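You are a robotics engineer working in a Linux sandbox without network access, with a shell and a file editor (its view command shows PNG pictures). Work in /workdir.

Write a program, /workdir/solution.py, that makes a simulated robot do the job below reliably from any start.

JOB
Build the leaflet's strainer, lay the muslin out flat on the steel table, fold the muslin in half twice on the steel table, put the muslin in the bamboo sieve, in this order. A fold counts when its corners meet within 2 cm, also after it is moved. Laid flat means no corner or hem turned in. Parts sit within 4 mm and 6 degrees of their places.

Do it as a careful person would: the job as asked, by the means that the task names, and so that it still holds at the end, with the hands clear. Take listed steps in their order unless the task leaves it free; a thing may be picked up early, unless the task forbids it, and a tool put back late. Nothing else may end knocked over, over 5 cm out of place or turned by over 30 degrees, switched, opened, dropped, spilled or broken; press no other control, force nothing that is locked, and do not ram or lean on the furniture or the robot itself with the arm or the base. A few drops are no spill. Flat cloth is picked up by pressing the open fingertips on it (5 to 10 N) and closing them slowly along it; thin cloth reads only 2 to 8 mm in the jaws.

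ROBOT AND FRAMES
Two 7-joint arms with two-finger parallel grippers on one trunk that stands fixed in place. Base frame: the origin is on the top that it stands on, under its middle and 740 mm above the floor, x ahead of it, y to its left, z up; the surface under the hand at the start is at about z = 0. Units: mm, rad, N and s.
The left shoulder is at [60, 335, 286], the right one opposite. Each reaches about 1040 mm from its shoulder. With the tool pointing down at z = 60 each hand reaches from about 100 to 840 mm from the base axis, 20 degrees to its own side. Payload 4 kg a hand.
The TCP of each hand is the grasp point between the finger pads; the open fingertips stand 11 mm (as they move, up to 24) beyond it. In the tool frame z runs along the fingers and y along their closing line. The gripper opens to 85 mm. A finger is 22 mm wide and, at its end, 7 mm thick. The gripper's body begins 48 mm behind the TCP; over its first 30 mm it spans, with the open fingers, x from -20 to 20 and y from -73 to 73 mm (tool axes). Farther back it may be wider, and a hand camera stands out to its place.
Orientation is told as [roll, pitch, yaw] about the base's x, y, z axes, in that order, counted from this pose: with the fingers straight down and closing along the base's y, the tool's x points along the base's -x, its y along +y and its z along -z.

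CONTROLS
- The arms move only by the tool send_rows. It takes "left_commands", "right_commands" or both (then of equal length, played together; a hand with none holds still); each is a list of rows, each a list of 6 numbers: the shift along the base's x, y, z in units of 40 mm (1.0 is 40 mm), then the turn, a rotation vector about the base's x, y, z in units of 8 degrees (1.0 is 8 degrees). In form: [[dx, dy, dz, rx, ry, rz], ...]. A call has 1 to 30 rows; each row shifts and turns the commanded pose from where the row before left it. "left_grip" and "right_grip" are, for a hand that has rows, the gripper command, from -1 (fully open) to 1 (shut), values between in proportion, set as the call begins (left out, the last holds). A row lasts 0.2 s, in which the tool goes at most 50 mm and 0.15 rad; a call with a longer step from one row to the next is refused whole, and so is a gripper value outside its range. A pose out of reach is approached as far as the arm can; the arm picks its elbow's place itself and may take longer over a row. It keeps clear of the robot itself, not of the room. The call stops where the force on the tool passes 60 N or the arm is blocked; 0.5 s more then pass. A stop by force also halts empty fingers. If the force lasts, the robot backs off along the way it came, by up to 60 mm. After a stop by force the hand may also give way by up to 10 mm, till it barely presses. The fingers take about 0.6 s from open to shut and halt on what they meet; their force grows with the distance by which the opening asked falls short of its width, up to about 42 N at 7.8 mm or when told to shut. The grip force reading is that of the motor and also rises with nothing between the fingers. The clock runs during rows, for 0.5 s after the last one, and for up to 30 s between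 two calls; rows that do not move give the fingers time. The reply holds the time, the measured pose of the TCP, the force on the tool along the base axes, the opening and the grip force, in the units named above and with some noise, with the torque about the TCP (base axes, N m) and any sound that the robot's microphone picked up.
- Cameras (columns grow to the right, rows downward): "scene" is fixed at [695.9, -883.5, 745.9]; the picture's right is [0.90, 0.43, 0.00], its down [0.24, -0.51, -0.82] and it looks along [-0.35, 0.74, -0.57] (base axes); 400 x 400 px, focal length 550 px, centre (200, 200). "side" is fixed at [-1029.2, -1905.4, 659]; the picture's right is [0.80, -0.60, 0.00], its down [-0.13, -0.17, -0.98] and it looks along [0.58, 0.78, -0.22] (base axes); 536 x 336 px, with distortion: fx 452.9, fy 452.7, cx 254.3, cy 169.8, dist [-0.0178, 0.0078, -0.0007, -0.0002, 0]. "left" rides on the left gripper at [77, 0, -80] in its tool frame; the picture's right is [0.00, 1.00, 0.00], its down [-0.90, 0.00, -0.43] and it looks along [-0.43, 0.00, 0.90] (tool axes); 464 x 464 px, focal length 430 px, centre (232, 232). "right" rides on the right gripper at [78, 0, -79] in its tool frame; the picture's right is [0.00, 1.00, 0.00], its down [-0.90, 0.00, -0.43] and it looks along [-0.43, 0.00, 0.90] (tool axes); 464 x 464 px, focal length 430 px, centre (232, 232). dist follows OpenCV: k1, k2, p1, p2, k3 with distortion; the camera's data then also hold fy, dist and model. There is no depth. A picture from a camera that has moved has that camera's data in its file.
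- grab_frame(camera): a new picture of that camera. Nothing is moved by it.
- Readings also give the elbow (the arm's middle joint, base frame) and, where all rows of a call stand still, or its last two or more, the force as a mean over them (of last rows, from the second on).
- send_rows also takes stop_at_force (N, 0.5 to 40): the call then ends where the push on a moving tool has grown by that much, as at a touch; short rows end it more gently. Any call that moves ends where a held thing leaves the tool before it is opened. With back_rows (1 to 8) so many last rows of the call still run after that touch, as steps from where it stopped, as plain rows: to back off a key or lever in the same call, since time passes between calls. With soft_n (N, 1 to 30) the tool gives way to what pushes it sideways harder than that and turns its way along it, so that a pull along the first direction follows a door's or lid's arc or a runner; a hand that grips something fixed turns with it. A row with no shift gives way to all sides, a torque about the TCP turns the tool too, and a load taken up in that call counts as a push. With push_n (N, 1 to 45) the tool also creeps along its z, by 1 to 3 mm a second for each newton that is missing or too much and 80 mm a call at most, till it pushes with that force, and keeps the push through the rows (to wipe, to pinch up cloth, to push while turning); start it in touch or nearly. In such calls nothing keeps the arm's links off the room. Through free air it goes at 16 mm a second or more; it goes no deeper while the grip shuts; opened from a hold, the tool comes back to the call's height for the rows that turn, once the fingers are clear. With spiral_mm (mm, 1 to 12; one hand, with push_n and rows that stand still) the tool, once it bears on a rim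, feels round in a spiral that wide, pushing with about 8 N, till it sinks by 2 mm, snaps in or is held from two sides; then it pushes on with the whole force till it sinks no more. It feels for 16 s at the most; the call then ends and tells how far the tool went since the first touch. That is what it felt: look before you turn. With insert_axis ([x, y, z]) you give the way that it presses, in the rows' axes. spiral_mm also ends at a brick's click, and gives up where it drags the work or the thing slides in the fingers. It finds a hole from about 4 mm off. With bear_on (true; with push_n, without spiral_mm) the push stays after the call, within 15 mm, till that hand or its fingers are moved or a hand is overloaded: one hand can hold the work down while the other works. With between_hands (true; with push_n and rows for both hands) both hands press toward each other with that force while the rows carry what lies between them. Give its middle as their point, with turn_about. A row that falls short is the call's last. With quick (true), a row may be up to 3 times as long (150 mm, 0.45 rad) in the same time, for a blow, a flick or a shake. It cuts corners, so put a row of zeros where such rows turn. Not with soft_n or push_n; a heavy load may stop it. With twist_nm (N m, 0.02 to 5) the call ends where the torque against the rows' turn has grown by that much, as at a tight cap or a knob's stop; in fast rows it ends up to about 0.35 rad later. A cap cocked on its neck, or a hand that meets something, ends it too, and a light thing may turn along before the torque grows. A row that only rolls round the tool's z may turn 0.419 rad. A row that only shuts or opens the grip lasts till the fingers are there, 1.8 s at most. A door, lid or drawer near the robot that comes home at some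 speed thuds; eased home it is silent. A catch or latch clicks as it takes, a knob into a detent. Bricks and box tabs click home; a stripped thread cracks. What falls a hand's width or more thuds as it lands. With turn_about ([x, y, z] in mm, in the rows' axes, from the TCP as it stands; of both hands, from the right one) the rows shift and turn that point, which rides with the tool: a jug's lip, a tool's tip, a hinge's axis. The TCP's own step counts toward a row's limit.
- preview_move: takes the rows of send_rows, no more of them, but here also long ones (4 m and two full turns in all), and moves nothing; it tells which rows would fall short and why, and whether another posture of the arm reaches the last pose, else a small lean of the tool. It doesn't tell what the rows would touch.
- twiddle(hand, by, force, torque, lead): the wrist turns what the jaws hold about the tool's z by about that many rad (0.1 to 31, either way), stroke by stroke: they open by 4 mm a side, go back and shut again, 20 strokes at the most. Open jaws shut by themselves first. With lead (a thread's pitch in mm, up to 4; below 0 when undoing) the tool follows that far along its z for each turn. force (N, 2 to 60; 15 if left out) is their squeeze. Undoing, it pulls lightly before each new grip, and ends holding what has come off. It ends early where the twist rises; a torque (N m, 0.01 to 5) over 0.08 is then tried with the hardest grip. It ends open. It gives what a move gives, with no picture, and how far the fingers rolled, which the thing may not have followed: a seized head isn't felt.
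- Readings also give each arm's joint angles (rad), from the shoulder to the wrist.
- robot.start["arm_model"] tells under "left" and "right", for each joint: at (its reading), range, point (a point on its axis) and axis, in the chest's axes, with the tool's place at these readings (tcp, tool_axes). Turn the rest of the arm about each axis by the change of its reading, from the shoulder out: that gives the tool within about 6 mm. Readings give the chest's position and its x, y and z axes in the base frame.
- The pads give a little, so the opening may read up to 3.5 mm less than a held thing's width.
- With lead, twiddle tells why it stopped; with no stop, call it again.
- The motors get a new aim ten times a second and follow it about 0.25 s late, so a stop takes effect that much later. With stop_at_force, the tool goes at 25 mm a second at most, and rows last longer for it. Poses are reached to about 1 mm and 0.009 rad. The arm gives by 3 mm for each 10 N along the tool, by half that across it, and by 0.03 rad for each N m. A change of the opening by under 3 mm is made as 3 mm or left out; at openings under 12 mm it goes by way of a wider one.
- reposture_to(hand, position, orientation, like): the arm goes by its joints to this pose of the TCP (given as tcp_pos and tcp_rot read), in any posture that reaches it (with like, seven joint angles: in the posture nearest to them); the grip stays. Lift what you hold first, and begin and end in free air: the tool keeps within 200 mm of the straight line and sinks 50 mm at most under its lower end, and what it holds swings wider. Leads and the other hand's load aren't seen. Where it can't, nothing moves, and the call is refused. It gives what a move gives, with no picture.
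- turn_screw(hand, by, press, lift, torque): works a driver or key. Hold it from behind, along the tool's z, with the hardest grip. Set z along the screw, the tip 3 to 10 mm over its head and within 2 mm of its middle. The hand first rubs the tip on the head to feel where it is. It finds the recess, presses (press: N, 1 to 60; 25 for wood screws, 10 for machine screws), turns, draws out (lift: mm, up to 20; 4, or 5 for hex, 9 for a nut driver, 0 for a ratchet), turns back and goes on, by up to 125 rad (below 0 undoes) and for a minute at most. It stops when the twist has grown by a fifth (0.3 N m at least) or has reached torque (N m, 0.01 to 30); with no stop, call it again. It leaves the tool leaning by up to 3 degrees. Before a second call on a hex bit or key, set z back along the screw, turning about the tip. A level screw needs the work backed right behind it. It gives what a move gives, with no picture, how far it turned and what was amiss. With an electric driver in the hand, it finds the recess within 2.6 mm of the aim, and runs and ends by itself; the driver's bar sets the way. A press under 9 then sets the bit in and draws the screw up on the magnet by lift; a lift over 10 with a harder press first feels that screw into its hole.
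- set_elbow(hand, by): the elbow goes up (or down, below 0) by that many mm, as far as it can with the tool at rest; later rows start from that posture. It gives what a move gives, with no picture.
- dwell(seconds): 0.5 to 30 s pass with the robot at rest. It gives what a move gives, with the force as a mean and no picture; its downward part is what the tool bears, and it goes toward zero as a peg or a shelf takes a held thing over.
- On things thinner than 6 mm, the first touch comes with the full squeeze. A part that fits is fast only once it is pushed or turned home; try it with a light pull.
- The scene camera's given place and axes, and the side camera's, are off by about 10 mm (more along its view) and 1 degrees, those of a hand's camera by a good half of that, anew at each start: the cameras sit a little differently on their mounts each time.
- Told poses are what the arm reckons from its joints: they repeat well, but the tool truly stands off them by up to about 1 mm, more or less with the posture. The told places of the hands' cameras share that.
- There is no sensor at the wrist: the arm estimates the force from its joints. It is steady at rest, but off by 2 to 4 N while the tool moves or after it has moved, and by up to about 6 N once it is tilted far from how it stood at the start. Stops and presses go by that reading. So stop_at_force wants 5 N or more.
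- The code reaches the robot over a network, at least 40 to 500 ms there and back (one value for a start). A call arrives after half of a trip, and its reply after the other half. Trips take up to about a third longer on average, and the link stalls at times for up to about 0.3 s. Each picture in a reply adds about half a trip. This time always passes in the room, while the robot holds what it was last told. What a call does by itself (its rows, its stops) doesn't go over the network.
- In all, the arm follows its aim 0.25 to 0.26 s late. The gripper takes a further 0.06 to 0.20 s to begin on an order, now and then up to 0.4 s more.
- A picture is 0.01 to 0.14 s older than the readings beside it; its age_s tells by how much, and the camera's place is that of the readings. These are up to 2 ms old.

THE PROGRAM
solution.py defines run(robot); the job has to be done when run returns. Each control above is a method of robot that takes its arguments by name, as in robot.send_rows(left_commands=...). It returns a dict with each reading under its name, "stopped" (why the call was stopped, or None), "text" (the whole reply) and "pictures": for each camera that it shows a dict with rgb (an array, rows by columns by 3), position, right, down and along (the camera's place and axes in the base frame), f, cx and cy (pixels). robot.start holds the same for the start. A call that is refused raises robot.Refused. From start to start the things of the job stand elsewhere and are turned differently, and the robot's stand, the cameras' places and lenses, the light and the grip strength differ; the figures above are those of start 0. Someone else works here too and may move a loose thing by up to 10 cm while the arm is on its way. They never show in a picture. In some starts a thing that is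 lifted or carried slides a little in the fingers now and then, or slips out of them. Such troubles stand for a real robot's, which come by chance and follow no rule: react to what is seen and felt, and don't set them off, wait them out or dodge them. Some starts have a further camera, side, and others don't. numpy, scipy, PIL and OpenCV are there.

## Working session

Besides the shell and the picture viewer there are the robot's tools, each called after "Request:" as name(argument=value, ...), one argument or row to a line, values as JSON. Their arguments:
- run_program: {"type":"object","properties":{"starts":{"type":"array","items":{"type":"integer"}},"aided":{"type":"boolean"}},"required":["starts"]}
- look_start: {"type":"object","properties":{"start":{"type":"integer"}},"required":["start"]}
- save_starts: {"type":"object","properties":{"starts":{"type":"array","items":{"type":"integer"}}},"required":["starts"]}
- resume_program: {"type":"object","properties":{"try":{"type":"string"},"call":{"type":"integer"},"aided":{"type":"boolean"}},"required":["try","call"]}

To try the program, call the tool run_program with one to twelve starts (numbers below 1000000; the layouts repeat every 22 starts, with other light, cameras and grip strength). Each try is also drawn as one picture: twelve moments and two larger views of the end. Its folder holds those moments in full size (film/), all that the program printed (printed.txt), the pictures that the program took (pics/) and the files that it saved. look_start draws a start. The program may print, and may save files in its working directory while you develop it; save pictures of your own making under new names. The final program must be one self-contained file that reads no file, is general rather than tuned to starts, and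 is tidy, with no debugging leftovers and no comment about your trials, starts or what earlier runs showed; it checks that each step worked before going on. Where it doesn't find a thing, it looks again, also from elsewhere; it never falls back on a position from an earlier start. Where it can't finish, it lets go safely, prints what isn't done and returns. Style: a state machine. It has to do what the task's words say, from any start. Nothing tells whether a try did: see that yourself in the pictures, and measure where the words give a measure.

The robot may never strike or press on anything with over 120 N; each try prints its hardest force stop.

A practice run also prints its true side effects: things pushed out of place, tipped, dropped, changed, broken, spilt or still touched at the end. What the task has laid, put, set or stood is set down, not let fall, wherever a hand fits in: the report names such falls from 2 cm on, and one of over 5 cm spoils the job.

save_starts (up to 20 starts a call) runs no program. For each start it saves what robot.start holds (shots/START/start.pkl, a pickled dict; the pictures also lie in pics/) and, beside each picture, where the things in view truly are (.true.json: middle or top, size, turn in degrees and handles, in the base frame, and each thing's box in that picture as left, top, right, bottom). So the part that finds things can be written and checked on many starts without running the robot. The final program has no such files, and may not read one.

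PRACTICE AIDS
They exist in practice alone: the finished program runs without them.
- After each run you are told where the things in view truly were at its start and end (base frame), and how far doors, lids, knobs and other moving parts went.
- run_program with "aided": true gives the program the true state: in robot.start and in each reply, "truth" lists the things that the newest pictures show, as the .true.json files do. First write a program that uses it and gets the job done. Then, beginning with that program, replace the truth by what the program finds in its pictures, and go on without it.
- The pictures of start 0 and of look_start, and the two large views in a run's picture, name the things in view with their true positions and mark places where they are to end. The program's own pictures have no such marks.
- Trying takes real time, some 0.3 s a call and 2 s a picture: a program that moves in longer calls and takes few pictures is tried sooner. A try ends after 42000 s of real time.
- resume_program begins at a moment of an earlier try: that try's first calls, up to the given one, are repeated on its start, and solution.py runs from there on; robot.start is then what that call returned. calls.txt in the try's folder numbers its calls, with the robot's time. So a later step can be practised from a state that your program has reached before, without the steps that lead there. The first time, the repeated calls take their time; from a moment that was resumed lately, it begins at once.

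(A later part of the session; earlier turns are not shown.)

Request:
run_program(
  starts=[59,60,61,62,63,64,65,66,67,68,69,70],
  aided=true,
)

```text
start 59: the program ran to its end; ended at 963 s after 410 calls; force stops 0; side effects: none; picture: runs/046_start59/film.png
truly, at the start (base frame, mm): sieve batten middle [442.0, 260.0, 13.0], turned -86.0 degrees; sieve batten middle [590.0, 158.0, 13.0], turned -50.0 degrees; bamboo sieve middle [269.0, 189.0, 21.0], turned 75.0 degrees; muslin middle [382.0, -80.0, 14.0], its own corners [[494.0, -103.0, 1.0], [461.0, -7.0, 1.0], [313.0, -92.0, 1.0], [300.0, -174.0, 1.0]], 26% lying open; steel table top [320.0, -54.0, 0.0], turned 90.0 degrees; bamboo sieve top [269.0, 189.0, 4.0], turned -105.0 degrees; strainer leaflet middle [610.0, -188.0, 133.0], turned -90.0 degrees; light switch rocker middle [734.0, 150.0, 453.0], turned to 7.0 degrees (shut -7.0, open 7.0); blue syrup pan middle [340.0, -370.0, 38.0], turned 0.0 degrees
truly, at the end (base frame, mm): sieve batten middle [342.0, -426.0, 79.0], turned 0.0 degrees; sieve batten middle [340.0, -316.0, 79.0], turned 0.0 degrees; bamboo sieve middle [341.0, -369.0, 104.0], turned 90.0 degrees; muslin middle [361.0, -356.0, 95.0], its own corners [[250.0, -348.0, 88.0], [301.0, -422.0, 90.0], [282.0, -446.0, 88.0], [297.0, -331.0, 113.0]], 28% lying open; steel table top [320.0, -54.0, 0.0], turned 90.0 degrees; bamboo sieve top [341.0, -369.0, 87.0], turned -180.0 degrees; blue syrup pan middle [340.0, -370.0, 38.0], turned 0.0 degrees; strainer leaflet middle [610.0, -188.0, 133.0], turned -90.0 degrees; light switch rocker middle [734.0, 150.0, 453.0], turned to 7.0 degrees (shut -7.0, open 7.0)
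truly, parts that move: light switch rocker turns from -7 (shut) to 7 (open) degrees: 7 at the start, 7 to 7 on the way, 7 at the end
ADD_BATTEN: the batten is not between the fingers
Done.

start 60: the program ran to its end; ended at 1068 s after 428 calls; force stops 0; side effects: muslin is still touched; picture: runs/046_start60/film.png
truly, at the start (base frame, mm): sieve batten middle [442.0, 219.0, 13.0], turned -84.0 degrees; sieve batten middle [590.0, 238.0, 13.0], turned -44.0 degrees; bamboo sieve middle [245.0, 278.0, 21.0], turned 6.0 degrees; muslin middle [298.0, -41.0, 14.0], its own corners [[413.0, -60.0, 3.0], [362.0, 12.0, 2.0], [226.0, -43.0, 1.0], [212.0, -123.0, 1.0]], 23% lying open; steel table top [320.0, -4.0, 0.0], turned 90.0 degrees; bamboo sieve top [245.0, 278.0, 4.0], turned -174.0 degrees; strainer leaflet middle [613.0, -194.0, 133.0], turned -93.0 degrees; blue syrup pan middle [340.0, -320.0, 38.0], turned 0.0 degrees; light switch rocker middle [735.0, 200.0, 453.0], turned to 7.0 degrees (shut -7.0, open 7.0)
truly, at the end (base frame, mm): sieve batten middle [341.0, -375.0, 79.0], turned -180.0 degrees; sieve batten middle [340.0, -265.0, 79.0], turned 0.0 degrees; bamboo sieve middle [341.0, -319.0, 104.0], turned 0.0 degrees; muslin middle [409.0, -452.0, 184.0], its own corners [[439.0, -516.0, 135.0], [352.0, -364.0, 101.0], [369.0, -378.0, 88.0], [418.0, -518.0, 162.0]], 18% lying open; steel table top [320.0, -4.0, 0.0], turned 90.0 degrees; bamboo sieve top [341.0, -319.0, 87.0], turned -180.0 degrees; blue syrup pan middle [340.0, -320.0, 38.0], turned 0.0 degrees; strainer leaflet middle [613.0, -194.0, 133.0], turned -93.0 degrees; light switch rocker middle [735.0, 200.0, 453.0], turned to 7.0 degrees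 (shut -7.0, open 7.0)
truly, parts that move: light switch rocker turns from -7 (shut) to 7 (open) degrees: 7 at the start, 7 to 7 on the way, 7 at the end
ADD_BATTEN: stopped in row 5 (right hand): the held thing left the tool; the commanded pose is now the measured one
SPREAD: the muslin is not between the fingers
ASSESS: the muslin is not in view on the table
STOW: the folded muslin is out of reach
ASSESS: the muslin is not in view on the table
ASSESS: the muslin is not in view on the table
Not done: putting the muslin in the sieve.

start 61: the program ran to its end; ended at 769 s after 317 calls; force stops 0; side effects: none; picture: runs/046_start61/film.png
truly, at the start (base frame, mm): sieve batten middle [459.0, 315.0, 13.0], turned -89.0 degrees; sieve batten middle [530.0, 196.0, 13.0], turned 91.0 degrees; bamboo sieve middle [251.0, 209.0, 21.0], turned -94.0 degrees; muslin middle [312.0, -73.0, 16.0], its own corners [[433.0, -80.0, 6.0], [370.0, -15.0, 1.0], [218.0, -80.0, 1.0], [323.0, -198.0, 1.0]], 25% lying open; bamboo sieve top [251.0, 209.0, 4.0], turned 86.0 degrees; strainer leaflet middle [594.0, -169.0, 133.0], turned -86.0 degrees; light switch rocker middle [734.0, 200.0, 453.0], turned to 7.0 degrees (shut -7.0, open 7.0); blue syrup pan middle [340.0, -320.0, 38.0], turned 0.0 degrees
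truly, at the end (base frame, mm): sieve batten middle [341.0, -265.0, 79.0], turned 0.0 degrees; sieve batten middle [340.0, -375.0, 79.0], turned -180.0 degrees; bamboo sieve middle [341.0, -318.0, 104.0], turned -90.0 degrees; muslin middle [340.0, -311.0, 91.0], its own corners [[278.0, -419.0, 102.0], [263.0, -384.0, 92.0], [255.0, -343.0, 89.0], [246.0, -363.0, 90.0]], 29% lying open; steel table top [320.0, -4.0, 0.0], turned 90.0 degrees; bamboo sieve top [341.0, -318.0, 87.0], turned 180.0 degrees; blue syrup pan middle [340.0, -320.0, 38.0], turned 0.0 degrees; strainer leaflet middle [594.0, -169.0, 133.0], turned -86.0 degrees; light switch rocker middle [734.0, 200.0, 453.0], turned to 7.0 degrees (shut -7.0, open 7.0)
truly, parts that move: light switch rocker turns from -7 (shut) to 7 (open) degrees: 7 at the start, 7 to 7 on the way, 7 at the end
Done.

start 62: the program ran to its end; ended at 1101 s after 399 calls; force stops 0; side effects: none; picture: runs/046_start62/film.png
truly, at the start (base frame, mm): sieve batten middle [399.0, 202.0, 13.0], turned -76.0 degrees; sieve batten middle [537.0, 227.0, 13.0], turned -94.0 degrees; bamboo sieve middle [209.0, 152.0, 21.0], turned 5.0 degrees; muslin middle [268.0, -90.0, 17.0], its own corners [[367.0, -131.0, 3.0], [345.0, -59.0, 1.0], [178.0, -75.0, 1.0], [214.0, -183.0, 1.0]], 23% lying open; steel table top [320.0, -54.0, 0.0], turned 90.0 degrees; bamboo sieve top [209.0, 152.0, 4.0], turned -175.0 degrees; strainer leaflet middle [599.0, -168.0, 133.0], turned -94.0 degrees; light switch rocker middle [734.0, 150.0, 453.0], turned to 7.0 degrees (shut -7.0, open 7.0); blue syrup pan middle [340.0, -370.0, 38.0], turned 0.0 degrees
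truly, at the end (base frame, mm): sieve batten middle [341.0, -425.0, 79.0], turned 0.0 degrees; sieve batten middle [341.0, -315.0, 79.0], turned 180.0 degrees; bamboo sieve middle [341.0, -371.0, 104.0], turned 0.0 degrees; muslin middle [302.0, 138.0, 2.0], its own corners [[279.0, 349.0, 15.0], [87.0, 125.0, 8.0], [318.0, -80.0, 9.0], [514.0, 153.0, 2.0]], 94% lying open; steel table top [320.0, -54.0, 0.0], turned 90.0 degrees; bamboo sieve top [341.0, -371.0, 87.0], turned 180.0 degrees; blue syrup pan middle [340.0, -370.0, 38.0], turned 0.0 degrees; strainer leaflet middle [599.0, -168.0, 133.0], turned -94.0 degrees; light switch rocker middle [734.0, 150.0, 453.0], turned to 7.0 degrees (shut -7.0, open 7.0)
truly, parts that move: light switch rocker turns from -7 (shut) to 7 (open) degrees: 7 at the start, 7 to 7 on the way, 7 at the end
ADD_BATTEN: the batten is not between the fingers
Not done: laying the muslin out flat, folding the muslin twice, putting the muslin in the sieve.

start 63: the program ran to its end; ended at 806 s after 356 calls; force stops 0; side effects: none; picture: runs/046_start63/film.png
truly, at the start (base frame, mm): sieve batten middle [437.0, 232.0, 13.0], turned -98.0 degrees; sieve batten middle [608.0, 234.0, 13.0], turned -107.0 degrees; bamboo sieve middle [257.0, 243.0, 21.0], turned -105.0 degrees; muslin middle [359.0, 0.0, 13.0], its own corners [[474.0, -48.0, 1.0], [431.0, 48.0, 1.0], [294.0, 5.0, 7.0], [302.0, -107.0, 1.0]], 28% lying open; steel table top [320.0, -4.0, 0.0], turned 90.0 degrees; bamboo sieve top [257.0, 243.0, 4.0], turned 75.0 degrees; light switch rocker middle [734.0, 200.0, 453.0], turned to 7.0 degrees (shut -7.0, open 7.0); strainer leaflet middle [587.0, -141.0, 133.0], turned -87.0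 degrees; blue syrup pan middle [340.0, -320.0, 38.0], turned 0.0 degrees
truly, at the end (base frame, mm): sieve batten middle [340.0, -375.0, 79.0], turned -180.0 degrees; sieve batten middle [340.0, -265.0, 79.0], turned -180.0 degrees; bamboo sieve middle [341.0, -319.0, 104.0], turned -90.0 degrees; muslin middle [357.0, 205.0, 3.0], its own corners [[262.0, 401.0, 1.0], [539.0, 298.0, 1.0], [460.0, 17.0, 4.0], [176.0, 104.0, 9.0]], 90% lying open; steel table top [320.0, -4.0, 0.0], turned 90.0 degrees; bamboo sieve top [341.0, -319.0, 87.0], turned -180.0 degrees; blue syrup pan middle [340.0, -320.0, 38.0], turned 0.0 degrees; light switch rocker middle [734.0, 200.0, 453.0], turned to 7.0 degrees (shut -7.0, open 7.0); strainer leaflet middle [587.0, -141.0, 133.0], turned -87.0 degrees
truly, parts that move: light switch rocker turns from -7 (shut) to 7 (open) degrees: 7 at the start, 7 to 7 on the way, 7 at the end
ADD_BATTEN: stopped in row 5 (right hand): the held thing left the tool; the commanded pose is now the measured one
SPREAD: the muslin is not between the fingers
SPREAD: stopped in row 3 (right hand): the held thing left the tool; the commanded pose is now the measured one
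Not done: laying the muslin out flat, folding the muslin twice, putting the muslin in the sieve.

start 64: the program ran to its end; ended at 746 s after 307 calls; force stops 0; side effects: none; picture: runs/046_start64/film.png
truly, at the start (base frame, mm): sieve batten middle [379.0, 173.0, 13.0], turned -89.0 degrees; sieve batten middle [500.0, 260.0, 13.0], turned -119.0 degrees; bamboo sieve middle [156.0, 148.0, 21.0], turned 91.0 degrees; muslin middle [295.0, -52.0, 15.0], its own corners [[404.0, -29.0, 12.0], [305.0, 64.0, 10.0], [294.0, -114.0, 29.0], [330.0, -192.0, 1.0]], 24% lying open; bamboo sieve top [156.0, 148.0, 4.0], turned -89.0 degrees; strainer leaflet middle [538.0, -112.0, 133.0], turned -87.0 degrees; blue syrup pan middle [290.0, -370.0, 38.0], turned 0.0 degrees
truly, at the end (base frame, mm): sieve batten middle [290.0, -425.0, 79.0], turned 0.0 degrees; sieve batten middle [291.0, -315.0, 79.0], turned 180.0 degrees; bamboo sieve middle [291.0, -369.0, 104.0], turned 90.0 degrees; muslin middle [292.0, -370.0, 90.0], its own corners [[216.0, -447.0, 89.0], [220.0, -429.0, 90.0], [231.0, -454.0, 89.0], [231.0, -467.0, 88.0]], 27% lying open; steel table top [270.0, -54.0, 0.0], turned 90.0 degrees; bamboo sieve top [291.0, -369.0, 87.0], turned 180.0 degrees; blue syrup pan middle [290.0, -370.0, 38.0], turned 0.0 degrees; light switch rocker middle [684.0, 150.0, 453.0], turned to 7.0 degrees (shut -7.0, open 7.0); strainer leaflet middle [538.0, -112.0, 133.0], turned -87.0 degrees
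truly, parts that move: light switch rocker turns from -7 (shut) to 7 (open) degrees: 7 at the start, 7 to 7 on the way, 7 at the end
TURN_OVER: the muslin's edge is not where it was
Done.

start 65: the program ran to its end; ended at 1040 s after 454 calls; force stops 0; side effects: none; picture: runs/046_start65/film.png
truly, at the start (base frame, mm): sieve batten middle [616.0, 275.0, 13.0], turned -107.0 degrees; sieve batten middle [465.0, 233.0, 13.0], turned -97.0 degrees; bamboo sieve middle [262.0, 221.0, 21.0], turned 10.0 degrees; muslin middle [279.0, -47.0, 15.0], its own corners [[398.0, -53.0, 1.0], [326.0, 3.0, 2.0], [189.0, -74.0, 1.0], [226.0, -156.0, 1.0]], 25% lying open; steel table top [320.0, -4.0, 0.0], turned 90.0 degrees; bamboo sieve top [262.0, 221.0, 4.0], turned -170.0 degrees; light switch rocker middle [734.0, 200.0, 453.0], turned to 7.0 degrees (shut -7.0, open 7.0); strainer leaflet middle [619.0, -98.0, 133.0], turned -88.0 degrees; blue syrup pan middle [340.0, -320.0, 38.0], turned 0.0 degrees
truly, at the end (base frame, mm): sieve batten middle [341.0, -266.0, 79.0], turned -180.0 degrees; sieve batten middle [341.0, -375.0, 79.0], turned 0.0 degrees; bamboo sieve middle [340.0, -320.0, 104.0], turned 0.0 degrees; muslin middle [341.0, -319.0, 91.0], its own corners [[426.0, -378.0, 102.0], [404.0, -393.0, 88.0], [398.0, -402.0, 108.0], [411.0, -374.0, 97.0]], 28% lying open; steel table top [320.0, -4.0, 0.0], turned 90.0 degrees; bamboo sieve top [340.0, -320.0, 87.0], turned 180.0 degrees; blue syrup pan middle [340.0, -320.0, 38.0], turned 0.0 degrees; light switch rocker middle [734.0, 200.0, 453.0], turned to 7.0 degrees (shut -7.0, open 7.0)
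truly, parts that move: light switch rocker turns from -7 (shut) to 7 (open) degrees: 7 at the start, 7 to 7 on the way, 7 at the end
FOLD: the muslin's corners are out of reach
Done.

start 66: the program ran to its end; ended at 1066 s after 463 calls; force stops 0; side effects: none; picture: runs/046_start66/film.png
truly, at the start (base frame, mm): sieve batten middle [520.0, 203.0, 13.0], turned -94.0 degrees; sieve batten middle [342.0, 234.0, 13.0], turned -103.0 degrees; bamboo sieve middle [162.0, 147.0, 21.0], turned 3.0 degrees; muslin middle [270.0, -79.0, 14.0], its own corners [[385.0, -82.0, 1.0], [323.0, -18.0, 2.0], [193.0, -106.0, 1.0], [182.0, -171.0, 1.0]], 24% lying open; steel table top [320.0, -54.0, 0.0], turned 90.0 degrees; bamboo sieve top [162.0, 147.0, 4.0], turned -177.0 degrees; strainer leaflet middle [612.0, -175.0, 133.0], turned -95.0 degrees; blue syrup pan middle [340.0, -370.0, 38.0], turned 0.0 degrees
truly, at the end (base frame, mm): sieve batten middle [340.0, -425.0, 79.0], turned 0.0 degrees; sieve batten middle [340.0, -315.0, 79.0], turned 180.0 degrees; bamboo sieve middle [340.0, -370.0, 104.0], turned 0.0 degrees; muslin middle [292.0, 99.0, 5.0], its own corners [[320.0, 320.0, 1.0], [253.0, 32.0, 7.0], [245.0, -58.0, 5.0], [129.0, 90.0, 1.0]], 53% lying open; steel table top [320.0, -54.0, 0.0], turned 90.0 degrees; bamboo sieve top [340.0, -370.0, 87.0], turned 180.0 degrees; blue syrup pan middle [340.0, -370.0, 38.0], turned 0.0 degrees; strainer leaflet middle [612.0, -175.0, 133.0], turned -95.0 degrees
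ADD_BATTEN: the batten is not between the fingers
ADD_BATTEN: stopped in row 5 (right hand): the held thing left the tool; the commanded pose is now the measured one
FOLD: the muslin's edge is not where it was
FOLD: the muslin is not between the fingers
Not done: folding the muslin twice, putting the muslin in the sieve.

start 67: the program ran to its end; ended at 1041 s after 398 calls; force stops 0; side effects: none; picture: runs/046_start67/film.png
truly, at the start (base frame, mm): sieve batten middle [402.0, 360.0, 13.0], turned -88.0 degrees; sieve batten middle [502.0, 361.0, 13.0], turned -74.0 degrees; bamboo sieve middle [261.0, 332.0, 21.0], turned 0.0 degrees; muslin middle [304.0, 47.0, 17.0], its own corners [[406.0, 7.0, 1.0], [360.0, 85.0, 2.0], [201.0, 85.0, 1.0], [269.0, -52.0, 1.0]], 20% lying open; steel table top [270.0, 46.0, 0.0], turned 90.0 degrees; bamboo sieve top [261.0, 332.0, 4.0], turned -180.0 degrees; strainer leaflet middle [545.0, -37.0, 133.0], turned -93.0 degrees; blue syrup pan middle [290.0, -270.0, 38.0], turned 0.0 degrees; light switch rocker middle [684.0, 250.0, 453.0], turned to 7.0 degrees (shut -7.0, open 7.0)
truly, at the end (base frame, mm): sieve batten middle [290.0, -214.0, 79.0], turned 0.0 degrees; sieve batten middle [291.0, -324.0, 79.0], turned 0.0 degrees; bamboo sieve middle [290.0, -269.0, 104.0], turned 0.0 degrees; muslin middle [289.0, -274.0, 91.0], its own corners [[222.0, -180.0, 91.0], [228.0, -193.0, 104.0], [236.0, -193.0, 93.0], [201.0, -252.0, 94.0]], 27% lying open; steel table top [270.0, 46.0, 0.0], turned 90.0 degrees; bamboo sieve top [290.0, -269.0, 87.0], turned 180.0 degrees; light switch rocker middle [684.0, 250.0, 453.0], turned to 7.0 degrees (shut -7.0, open 7.0); blue syrup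 pan middle [290.0, -269.0, 38.0], turned 0.0 degrees
truly, parts that move: light switch rocker turns from -7 (shut) to 7 (open) degrees: 7 at the start, 7 to 7 on the way, 7 at the end
Done.

start 68: the program ran to its end; ended at 730 s after 317 calls; force stops 0; side effects: none; picture: runs/046_start68/film.png
truly, at the start (base frame, mm): sieve batten middle [411.0, 173.0, 13.0], turned -99.0 degrees; sieve batten middle [571.0, 226.0, 13.0], turned -63.0 degrees; bamboo sieve middle [206.0, 151.0, 21.0], turned -90.0 degrees; muslin middle [327.0, -89.0, 14.0], its own corners [[438.0, -74.0, 1.0], [353.0, -16.0, 1.0], [257.0, -122.0, 2.0], [345.0, -202.0, 2.0]], 23% lying open; steel table top [320.0, -55.0, 0.0], turned 90.0 degrees; bamboo sieve top [206.0, 151.0, 4.0], turned 90.0 degrees; strainer leaflet middle [595.0, -178.0, 133.0], turned -95.0 degrees; light switch rocker middle [735.0, 150.0, 453.0], turned to 7.0 degrees (shut -7.0, open 7.0); blue syrup pan middle [340.0, -370.0, 38.0], turned 0.0 degrees
truly, at the end (base frame, mm): sieve batten middle [341.0, -425.0, 79.0], turned 180.0 degrees; sieve batten middle [341.0, -316.0, 79.0], turned 0.0 degrees; bamboo sieve middle [340.0, -371.0, 104.0], turned -90.0 degrees; muslin middle [207.0, 1.0, 10.0], its own corners [[255.0, -58.0, 1.0], [285.0, -37.0, 22.0], [139.0, 101.0, 37.0], [232.0, -58.0, 10.0]], 29% lying open; steel table top [320.0, -55.0, 0.0], turned 90.0 degrees; bamboo sieve top [340.0, -371.0, 87.0], turned 180.0 degrees; blue syrup pan middle [340.0, -370.0, 38.0], turned 0.0 degrees; strainer leaflet middle [601.0, -176.0, 133.0], turned -96.0 degrees; light switch rocker middle [735.0, 150.0, 453.0], turned to 7.0 degrees (shut -7.0, open 7.0)
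truly, parts that move: light switch rocker turns from -7 (shut) to 7 (open) degrees: 7 at the start, 7 to 7 on the way, 7 at the end
Not done: laying the muslin out flat, folding the muslin twice, putting the muslin in the sieve.

start 69: the program ran to its end; ended at 748 s after 308 calls; force stops 0; side effects: none; picture: runs/046_start69/film.png
truly, at the start (base frame, mm): sieve batten middle [441.0, 201.0, 13.0], turned -97.0 degrees; sieve batten middle [594.0, 263.0, 13.0], turned -97.0 degrees; bamboo sieve middle [253.0, 229.0, 21.0], turned 81.0 degrees; muslin middle [241.0, -55.0, 17.0], its own corners [[346.0, -100.0, 1.0], [317.0, -1.0, 1.0], [139.0, -34.0, 1.0], [206.0, -158.0, 1.0]], 23% lying open; steel table top [320.0, -54.0, 0.0], turned 90.0 degrees; bamboo sieve top [253.0, 229.0, 4.0], turned -99.0 degrees; strainer leaflet middle [590.0, -122.0, 133.0], turned -89.0 degrees; light switch rocker middle [734.0, 150.0, 453.0], turned to 7.0 degrees (shut -7.0, open 7.0); blue syrup pan middle [340.0, -370.0, 38.0], turned 0.0 degrees
truly, at the end (base frame, mm): sieve batten middle [341.0, -426.0, 79.0], turned -180.0 degrees; sieve batten middle [340.0, -316.0, 79.0], turned -180.0 degrees; bamboo sieve middle [339.0, -371.0, 104.0], turned 90.0 degrees; muslin middle [291.0, 111.0, 10.0], its own corners [[117.0, 80.0, 8.0], [245.0, 23.0, 25.0], [471.0, 91.0, 7.0], [376.0, 120.0, 1.0]], 26% lying open; steel table top [320.0, -54.0, 0.0], turned 90.0 degrees; bamboo sieve top [339.0, -371.0, 87.0], turned -180.0 degrees; blue syrup pan middle [340.0, -371.0, 38.0], turned 0.0 degrees; strainer leaflet middle [590.0, -122.0, 133.0], turned -89.0 degrees
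truly, parts that move: light switch rocker turns from -7 (shut) to 7 (open) degrees: 7 at the start, 7 to 7 on the way, 7 at the end
SPREAD: stopped in row 3 (right hand): the held thing left the tool; the commanded pose is now the measured one
SPREAD: stopped in row 3 (left hand): the held thing left the tool; the commanded pose is now the measured one
Not done: laying the muslin out flat, folding the muslin twice, putting the muslin in the sieve.

start 70: the program ran to its end; ended at 1014 s after 397 calls; force stops 0; side effects: none; picture: runs/046_start70/film.png
truly, at the start (base frame, mm): sieve batten middle [460.0, 294.0, 13.0], turned -87.0 degrees; sieve batten middle [596.0, 264.0, 13.0], turned -66.0 degrees; bamboo sieve middle [284.0, 243.0, 21.0], turned 165.0 degrees; muslin middle [324.0, -47.0, 14.0], its own corners [[443.0, -45.0, 1.0], [369.0, 4.0, 1.0], [231.0, -73.0, 1.0], [270.0, -164.0, 1.0]], 26% lying open; steel table top [320.0, -4.0, 0.0], turned 90.0 degrees; bamboo sieve top [284.0, 243.0, 4.0], turned -15.0 degrees; strainer leaflet middle [591.0, -132.0, 133.0], turned -88.0 degrees; blue syrup pan middle [340.0, -320.0, 38.0], turned 0.0 degrees
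truly, at the end (base frame, mm): sieve batten middle [341.0, -375.0, 79.0], turned 0.0 degrees; sieve batten middle [340.0, -265.0, 79.0], turned 0.0 degrees; bamboo sieve middle [341.0, -319.0, 104.0], turned 180.0 degrees; muslin middle [394.0, 290.0, 10.0], its own corners [[241.0, 254.0, 2.0], [264.0, 320.0, 6.0], [524.0, 243.0, 46.0], [420.0, 239.0, 1.0]], 27% lying open; steel table top [320.0, -4.0, 0.0], turned 90.0 degrees; bamboo sieve top [341.0, -319.0, 87.0], turned 180.0 degrees; blue syrup pan middle [340.0, -320.0, 38.0], turned 0.0 degrees; strainer leaflet middle [592.0, -132.0, 133.0], turned -88.0 degrees
ADD_BATTEN: the fingers met something above the batten
ADD_SIEVE: stopped in row 5 (right hand): the held thing left the tool; the commanded pose is now the measured one
Not done: laying the muslin out flat, folding the muslin twice, putting the muslin in the sieve.
```

```bash
cd /workdir && grep -h VAR runs/046_*/log.txt && cat tools/easy.py && python3 tools/easy.py 046
```

```text
[0 t0 r0] VAR {'direct': 0, 'fi': 24, 'ti': 24, 'F': False, 'on': 1}
[0 t0 r0] VAR {'direct': 1, 'fi': 24, 'ti': 24, 'F': False, 'on': 1}
[0 t0 r0] VAR {'direct': 0, 'fi': 24, 'ti': 24, 'F': False, 'on': 1}
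[0 t0 r0] VAR {'direct': 1, 'fi': 24, 'ti': 24, 'F': True, 'on': 1}
[0 t0 r0] VAR {'direct': 1, 'fi': 45, 'ti': 45, 'F': False, 'on': 1}
[0 t0 r0] VAR {'direct': 0, 'fi': 45, 'ti': 45, 'F': True, 'on': 1}
[0 t0 r0] VAR {'direct': 1, 'fi': 24, 'ti': 24, 'F': False, 'on': 1}
[0 t0 r0] VAR {'direct': 1, 'fi': 45, 'ti': 45, 'F': False, 'on': 1}
[0 t0 r0] VAR {'direct': 1, 'fi': 24, 'ti': 24, 'F': False, 'on': 1}
[0 t0 r0] VAR {'direct': 1, 'fi': 45, 'ti': 45, 'F': False, 'on': 1}
[0 t0 r0] VAR {'direct': 1, 'fi': 24, 'ti': 24, 'F': True, 'on': 1}
[0 t0 r0] VAR {'direct': 0, 'fi': 24, 'ti': 24, 'F': True, 'on': 1}
# per LOOK: state of each true corner (displacement from the fitted corner, u=under o=over) and which were held by the lay before
exec(open('/workdir/tools/lib.py').read())
import re,os
from multiprocessing import Pool
def one(d):
    if not os.path.exists(d+'/state.pk'): return ''
    room=room_of(d); L=open(d+'/log.txt').read().split('\n'); files=sorted(glob.glob(d+'/p*.pkl')); out=[]; C=None
    for l in L:
        if 'FLAT' in l: break
        if ' LOOK ' in l:
            n=int(l[1:].split()[0]); k=int(l.split('LOOK ')[1].split()[0]); a=float(l.split('LOOK ')[1].split()[1])
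            V=[loadc(f,room) for f in [f for f in files if int(f.split('/p')[-1][:-4])<=n][-k:]]
            if not V[0].truth or not tr(V[0],'muslin'): continue
            C=np.array(tr(V[0],'muslin')[0]['own_corners'])
            if a<0.78: out.append(f'{a*100:.0f}'); continue
            o=find_cloth(V,room); s=''
            for i,c in enumerate(C):
                e=length(o.corners-c[:2]).min()
                s+=f"{i}{'u' if c[2]<2.5 else 'o'}{e:.0f}," if e>17 else f'{i}^,' if c[2]>8 else ''
            out.append(f'{a*100:.0f}[{s[:-1]}]')
        elif ' PAIR ' in l and not l.endswith('None'):
            P=[np.array([float(x),float(y)]) for x,y in re.findall(r' \[ *(-?[\d.]+) +(-?[\d.]+) *\]',l)[:2]]
            out.append(('F' if 'flip True' in l else 'T' if 'TURN' in l else 'P')+''.join(str(length(C[:,:2]-p).argmin()) if length(C[:,:2]-p).min()<50 else 'x' for p in P))
        elif ' PASS ' in l: out.append('s')
        elif 'SETBACK' in l and out: out[-1]+='!'
    return d[-7:]+' '+' '.join(out)
print('\n'.join(Pool(2).map(one,sorted(glob.glob(f'/workdir/runs/{sys.argv[1]}_*')))))
start59 25 P30 60 F1x 52 F03 70 T12 93[3u55] s 95[3u60] s 95[3u60] s 95[3u60] T21 94[0^,2u17,3o57] s 95[0^,3o20] s 95[0^,3^]
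start60 22 P30 64 F1x 59 F03! 60 Fx1 55 F30 68 T21 92[1^] s 94[1^]
start61 22 P30 60 F01 75 s 75 s 94[]
start62 21 F30 38 F21 40 F1x 46 F03 76 s 81[0u42,3o20] s 82[3^] s 81[0u19,3u31] T30 93[0u32] s 93[0u32] s 92[0u33] s 91[0u31] s 91[0u30] T21 93[0^,2^] s
start63 27 P30 64 F1x 60 F03 72 F12! 70 F12 71 F32 65 F01 36 Fxx 79[0o78,1o24,2o37,3o69] F10 22 F01 68 F32! 68 F32 71 F01 75 s
start64 23 F30 67 T21! 67 T21 96[1^]
start65 24 P30 54 F1x 40 F3x 50 F01 75 s 86[0u31,1u27] s 87[0o24,1u24] s 89[1u27] s 93[0^,1u28]
start66 23 Px0 51 F1x 66 T03 82[0^,1^,2u17] s 90[0^,1^] s 91[1^] s 90[1^] T12 92[] s 92[] s 92[] s 92[]
start67 19 P30 39 F12 43 Fxx 46 F30 78[0o30,3u43] s 82[0o23,3u36] s 85[0^,3u34] s 94[3^]
start68 21 P30 55 Fx3 48 F10 66 F23 74 F10 29 Fx3 23 Fxx 41 F01 34 F01 33 F32 25 F02 27 F02 42 F01 32 F2x
start69 21 F12 25 F20 33 F02 39 F20 42 F21 30 F20 18 Fx2 15 F20! 17 F20 19 F20 22 F02 38 F01 28 F23! 27 F02
start70 24 F30 29 Fx2 30 F01 24 Fx2 78[1u76,2o29,3u48] s 81[1u76,2o40,3u53] s 28 F30 74 F2x 31 F1x 50 F02 35 F12 25 F0x 19 F02 25 F12
```

```bash
cd /workdir && python3 tools/easy.py 042; diff tmp/src_042/65_muslin.py src/65_muslin.py | head -230
```

```text
start46 22 F30 79[0o38,3o50] P21 95[1u35] s 96[1u39] T03 97[1o38] s 96[1^]

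start49 23 F30 68 P21 95[0^,1u32] s 96[1u41] s 96[1u41] T03 97[1o37,3^] s 97[1^,3^]
start50 22 F30 73 P21 96[1u30,3u48] s 96[1u39,3u47] T21 93[0u27,1o38,3o52] s 95[0u31,1o18,3^] s 95[0u33,1^,3^]
start51 27 F30 80[0o34,1u18,3o38] P21 96[1u21] s 98[]
start52 23 F30 71 P21 94[0^,1u30,3^] s 96[0^,1u28] s 95[0^,1u28] T32 97[1o26,2^] s 97[2^]
start53 17 F30 74 P21 94[1u18,2u17] s 95[1u22] s 95[1u22] T03 96[1o27,3o20] s 96[2^,3^]
start54 22 F30 78[0o24,1u20,3^] P21 96[0^,3u42] s 98[0^,3u41] s 97[0^,3u41] T21 88[0o40,1^,3o28] s 86[0o43,1^,3o18] s 86[0o42,1^,3o24] s 86[0u32,1^,3o26] P12 87[0u40,1o27,3o25] s 84[0u30,1o27,3o26] F30 72 P03 72 P03 72 P21 92[0^,1u45,2u29,3u43] s 96[0^,1u42,3u41] s 96[0^,1u43,3u42] T03 97[1o40,3o34] s 96[1^,3^] s 94[1^,3^]
start55 23 F30 59 P21 91[0^,1u17,3u51] s 95[2u17,3u49] s 96[3u49] T10 97[1^,2^,3o36] s 96[1^,2^,3^]
start56 25 F30 67 P21 98[] s 98[]
start57 22 F30 68 P32 68 P10 96[0^,1u35,2^,3u30] s 96[0^,1u33,2^,3u27] s 96[0^,1u33,2^,3u27] T32 97[1o30,3o32] s 97[1^,3^]
start58 22 F30 70 P21 96[0^,1u33] s 97[0^,1u41] T03 97[1o41,2^,3^] s 98[1^,2^,3^] s 97[1^,2^,3^]
18,19c18,19
<         self.lanes = lanes_in(room)
<         self.place, self.outline = min(self.lanes)[2], None
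---
>         self.lanes = [lanes_in(room, stack) for stack in STACKS]
>         self.place, self.outline = min(self.lanes[0])[2], None
48,58c48,58
<     def hems(self, poses, outward, expected):
<         """How far beyond the expected distance from each hand's fingertips in these poses its camera sees the cloth end."""
<         found = {}
<         for hand, p in poses.items():
<             view, inward = self.arms.look(hand), unit(fingertips(poses[OTHER[hand]]) - fingertips(p))
<             for aside in (0, 15, 30, 45):
<                 beyond = hem_beyond(view, fingertips(p) + expected * outward + aside * inward, outward, 21)
<                 if beyond is not None:
<                     found.setdefault(hand, beyond)
<         note('hems', found)
<         return found
---
>     def edges(self, poses, way, ahead, aside=np.nan):
>         """How much farther than expected each hand's camera sees the cloth end, ahead of its fingertips in these poses
>         and beside them. Not a number where it sees no edge."""
>         found = []
>         for hand in HANDS:
>             view, tips = self.arms.look(hand), fingertips(poses[hand])
>             outward = unit(tips - fingertips(poses[OTHER[hand]]))
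>             found.append([edge_beyond(view, tips + ahead * way, np.sign(ahead) * way, -outward),
>                           edge_beyond(view, tips + aside * outward + 20 * way, outward, way) if aside > 0 else np.nan])
>         note('hems', np.array(found).ravel())
>         return np.transpose(found)
133,134c133,134
<     def take_edge(self, course, inward):
<         """Pinches the edge at which a course begins, after a close look at it, and lifts it a little."""
---
>     def take_edge(self, course, inward, inset=np.nan):
>         """Pinches the edge at which a course begins, after a close look at it, and lifts it a little. Gives the cloth's offset to the left hand's side."""
136,137c136,137
<         hems = self.hems(course[0], -inward, EDGE_INSET)
<         if len(hems) < 2 and not self.misses:
---
>         hems, sides = self.edges(course[0], inward, -EDGE_INSET, inset)
>         if np.isnan(hems).any() and not self.misses:
140c140
<         course[0] = {hand: p - pose(*inward * hems.get(hand, 0)) for hand, p in course[0].items()}
---
>         course[0] = moved(course[0], -inward, np.nan_to_num(hems))
143a144
>         return offset(sides)
156c157
<         goal = min(lane for lane in self.lanes if abs(wrap(lane[1] - yaw, 90)) <= 8)[2]
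---
>         goal = min(lane for lane in self.lanes[self.folds] if abs(wrap(lane[1] - yaw, 90)) <= 8)[2]
172,181c173,183
<         best, plan = 2.0, None
<         for place, (stroker, holder), turn, yaw in itertools.product(holds_for(corners, end - run * outward, outward),
<                                                                      (HANDS, HANDS[::-1]), (90, 270, 0, 180), (180, 120, 240)):
<             hold, extra = unwound(holder, pose(*place, 0, yaw)), 0.4 * (turn % 180 == 0)
<             first = unwound(stroker, pose(*end - run * outward, 0, heading(outward) + turn))
<             if extra < best:
<                 cost, course = plan_course(self.room, [{holder: hold, stroker: first + pose(*ahead * outward)} for ahead in (0, run)],
<                                            best - extra, give=(45, 25, 35))
<                 if course:
<                     best, plan = cost + extra - 0.05, (stroker, holder, course)
---
>         best, plan, start = 2.0, None, end - run * outward
>         for rank, place in enumerate(holds_for(corners, start, outward)):
>             for turn, (stroker, holder), yaw in itertools.product((90, 270, 0, 180), (HANDS, HANDS[::-1]),
>                                                                   (heading(start - place), 180, 120, 240)):
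>                 hold, first = unwound(holder, pose(*place, 0, yaw)), unwound(stroker, pose(*start, 0, heading(outward) + turn))
>                 extra = 0.15 * rank + 0.4 * (turn % 180 == 0)
>                 if extra < best:
>                     stations = [{holder: hold, stroker: first + pose(*ahead * outward)} for ahead in (0, run)]
>                     cost, course = plan_course(self.room, stations, best - extra, give=(45, 25, 35))
>                     if course:
>                         best, plan = cost + extra - 0.05, (stroker, holder, course)
194c196,200
<         arms.move({stroker: last[stroker] + pose(z=self.stack.skim)}, step=5, stop_at_force=9)
---
>         if self.folds:
>             arms.shift([stroker], (0, 0, 0), rest=2, push_n=4)
>             arms.move({stroker: arms.pose(stroker) + last[stroker] - first[stroker]}, step=7, push_n=4)
>         else:
>             arms.move({stroker: last[stroker] + pose(z=self.stack.skim)}, step=5, stop_at_force=9)
208,209c214,215
<     def uncurl(self, corners, poses, way, flap):
<         """Strokes out the curls that the fingers have left in an edge."""
---
>     def uncurl(self, corners, poses, way, run):
>         """Strokes out the curls that the fingers have left in a hem."""
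212c218
<             self.stroke(corners, fingertips(p) + (flap + 15) * way + 10 * outward, way, flap + 50)
---
>             self.stroke(corners, fingertips(p) + (self.stack.flap + 15) * way + 10 * outward, way, run)
217,218c223,224
<     def plan_laying(self, lifting, start, span, splay, tilt, free):
<         """The easiest way on from the first lines of a lift to laying the muslin out in a lane: up, down, and its middle then."""
---
>     def plan_laying(self, lifting, start, span, splay, tilt, free, folds=0, limit=np.inf):
>         """The easiest way on from the first lines of a lift to laying the muslin in a lane: cost, up, down, and its middle then."""
220c226
<         best, plan = min(self.lanes)[0] + 2, None
---
>         best, plan = min(min(self.lanes[folds])[0] + 2, limit), None
222c228
<                                            for cost, angle, middle in self.lanes):
---
>                                            for cost, angle, middle in self.lanes[folds]):
225,226c231,232
<             up, down = trailing(start, middle, angle, tilt)
<             lines = lifting + [line(p, span, splay) for p in up + down] + [line(down[-1], HEM - 30, splay)]
---
>             up, down = trailing(start, middle, angle, STACKS[folds].size[1], tilt)
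>             lines = lifting + [line(p, span, splay) for p in up + down] + [line(down[-1], HEM - 30 if splay else span, splay)]
229c235
<                 best, plan = cost + extra, (course[:-1 - len(down)], course[-1 - len(down):-1], middle)
---
>                 best, plan = cost + extra, (cost + extra, course[:-1 - len(down)], course[-1 - len(down):-1], middle)
234,235c240,241
<         inset = 16 + 5 * (self.misses % 3)
<         tips = [pose(*tip.place - inset * tip.outward, 0, heading(tip.outward)) for tip in ((a, b) if flipped else (b, a))]
---
>         tips = [pose(*tip.place - (np.interp(tip.angle, (55, 80), (20, 42)) + 5 * (self.misses % 3)) * tip.outward, 0, heading(tip.outward))
>                 for tip in ((a, b) if flipped else (b, a))]
245c251
<         arms, outline, flipped = self.arms, self.outline, self.lays % 4 == 0
---
>         arms, outline, flipped = self.arms, self.outline, V['F'] or self.lays > 0
253c259
<             note('PAIR', cost((a, b)), a.place, a.angle, b.place, b.angle, 'flip', flipped, plan and plan[1][-1])
---
>             note('PAIR', cost((a, b)), a.place, a.angle, b.place, b.angle, 'flip', flipped, plan and plan[2][-1])
258c264
<         up, down, middle = plan
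---
>         _, up, down, middle = plan
272a279,294
>     def plan_turning(self, a, b):
>         start, span, grip = edge_grip(a, b, self.stack, (V['ti'], V['ti']))
>         plan = self.plan_laying([grip, line(start + pose(z=60), span - 2)], start, span - 2, 0, 20, (PITCH,))
>         note('PAIR', 0, a, 0, b, 0, 'TURN', plan and plan[2][-1])
>         return plan and (direction(start[YAW]), *plan[1:])
> 
>     def sound_hems(self):
>         """The ends of the hems that lie straight and open, the soundest first."""
>         outline = self.outline
>         if self.is_in_shape():
>             return sorted(((outline.corners[k - 1], outline.corners[k], outline.dents[[k - 1, k]].max()) for k in range(4)), key=lambda h: h[2])
>         hems = [(a.place, b.place, hem_cost(outline, a, b)) for a, b in itertools.permutations(outline.tips, 2)]
>         note('hemcosts', sorted(round(h[2], 2) for h in hems)[:3])
>         return sorted((hem for hem in hems if hem[2] < 0.75 and length(hem[0] - hem[1]) > HEM - 45
>                        and all(length(end - tip) > 55 for end in hem[:2] for tip in self.tried_tips)), key=lambda h: h[2])
> 
274,282c296,300
<         """Turns the open muslin over by its soundest hem, so that corners tucked under it come to lie on top."""
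<         corners, dents = self.outline.corners, np.maximum(self.outline.dents - 8, 0)
<         for ends in sorted(([k, (k + 1) % 4] for k in range(4)), key=lambda ends: dents[ends].max()):
<             start, span, grip = edge_grip(*corners[ends], self.stack, END_INSET + np.minimum(2 * dents[ends], 36))
<             plan = self.plan_laying([grip, line(start + pose(z=60), span - 2)], start, span - 2, 0, 20, (PITCH,))
<             note('PAIR', 0, corners[ends[0]], 0, corners[ends[1]], 0, 'TURN', plan and plan[1][-1])
<             if plan:
<                 break
<         else:
---
>         """Lays the muslin out by a hem with the other face up, so that corners tucked under it come to lie on top."""
>         plan = next(filter(None, (self.plan_turning(a, b) for a, b, _ in self.sound_hems())), None)
>         if plan is None:
>             if not self.is_in_shape():
>                 return self.spread()
284,285c302,303
<         up, down, middle = plan
<         self.take_edge(up, direction(start[YAW]))
---
>         inward, up, down, middle = plan
>         self.take_edge(up, inward)
290c308,309
<         way = unit(np.mean([fingertips(p) for p in down[-1].values()], axis=0) - middle)
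---
>         self.tried_tips = [fingertips(p) for p in down[-1].values()]
>         way = unit(np.mean(self.tried_tips, axis=0) - middle)
292c311
<         self.uncurl(middle + HEM / 2 ** 0.5 * direction(heading(way) + np.arange(45, 360, 90)).T, down[-1], way, self.stack.flap)
---
>         self.uncurl(middle + HEM / 2 ** 0.5 * direction(heading(way) + np.arange(45, 360, 90)).T, down[-1], way, 110)
300c319
<     def fold(self):
---
>     def fold_over(self):
302c321
<         options = []
---
>         options, stack, inset = [], self.stack, END_INSET if self.folds else V['fi']
305c324
<             cost, course = self.plan_edge(folding(corners, self.stack))
---
>             cost, course = self.plan_edge(folding(corners, stack))
307,309c326,329
<                 cost += min(5, *(self.plan_edge(folding(np.roll(halved(corners), j, axis=0), STACKS[1]))[0] for j in (1, 3)))
<             options.append((cost, corners, course))
<         _, corners, course = min(options, key=lambda option: option[0])
---
>                 cost += min(5, *(self.plan_edge(folding(np.roll(halved(corners), j, axis=0), STACKS[1]))[0] for j in (1, 3))) / 2
>                 cost += 1.0 * (length(corners[:2].mean(axis=0) - np.mean(self.tried_tips or [[0, 0]], axis=0)) > 90)
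>             options.append((cost, course, corners))
>         _, course, corners = min(options, key=lambda option: option[0])
313,317c333,340
<         stack, way = self.stack, direction(edge_pose(*corners[:1:-1])[YAW])
<         self.take_edge(course, direction(edge_pose(*corners[:2])[YAW]))
<         self.carry(course, 2, -1, 18)
<         hems = self.hems(course[-1], way, stack.flap - stack.creep)
<         down = {hand: p + pose(*way * (hems.get(hand, hems.get(OTHER[hand], 0)) - stack.creep)) for hand, p in course[-1].items()}
---
>         way, leftward = direction(edge_pose(*corners[:1:-1])[YAW]), unit(fingertips(course[-1]["left"]) - fingertips(course[-1]["right"]))
>         held = self.take_edge(course, direction(edge_pose(*corners[:2])[YAW]), inset)
>         self.carry(course, 2, -2, 18)
>         aside = offset(self.edges(course[-3], way, 60, inset)[1]) - held
>         course[-3:] = [moved(poses, leftward, [aside] * 2) for poses in course[-3:]]
>         self.carry(course, -3, -1, 18)
>         hems = self.edges(course[-1], way, stack.flap)[0]
>         down = moved(course[-1], way, np.nan_to_num(hems))
319c342
<         self.put_down(48)
---
>         self.put_down(30)
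322c345,377
<         self.uncurl(halved(corners), down, way, stack.flap)
---
>         for p, corner in zip(down.values(), corners[:1:-1]):
>             self.stroke(halved(corners), corner + 14 * unit(corners[2:].mean(axis=0) - corner) - (CREEP - 12) * way, way, 80)
>         snap(self.arms, 'stroked', down, way)
> 
```

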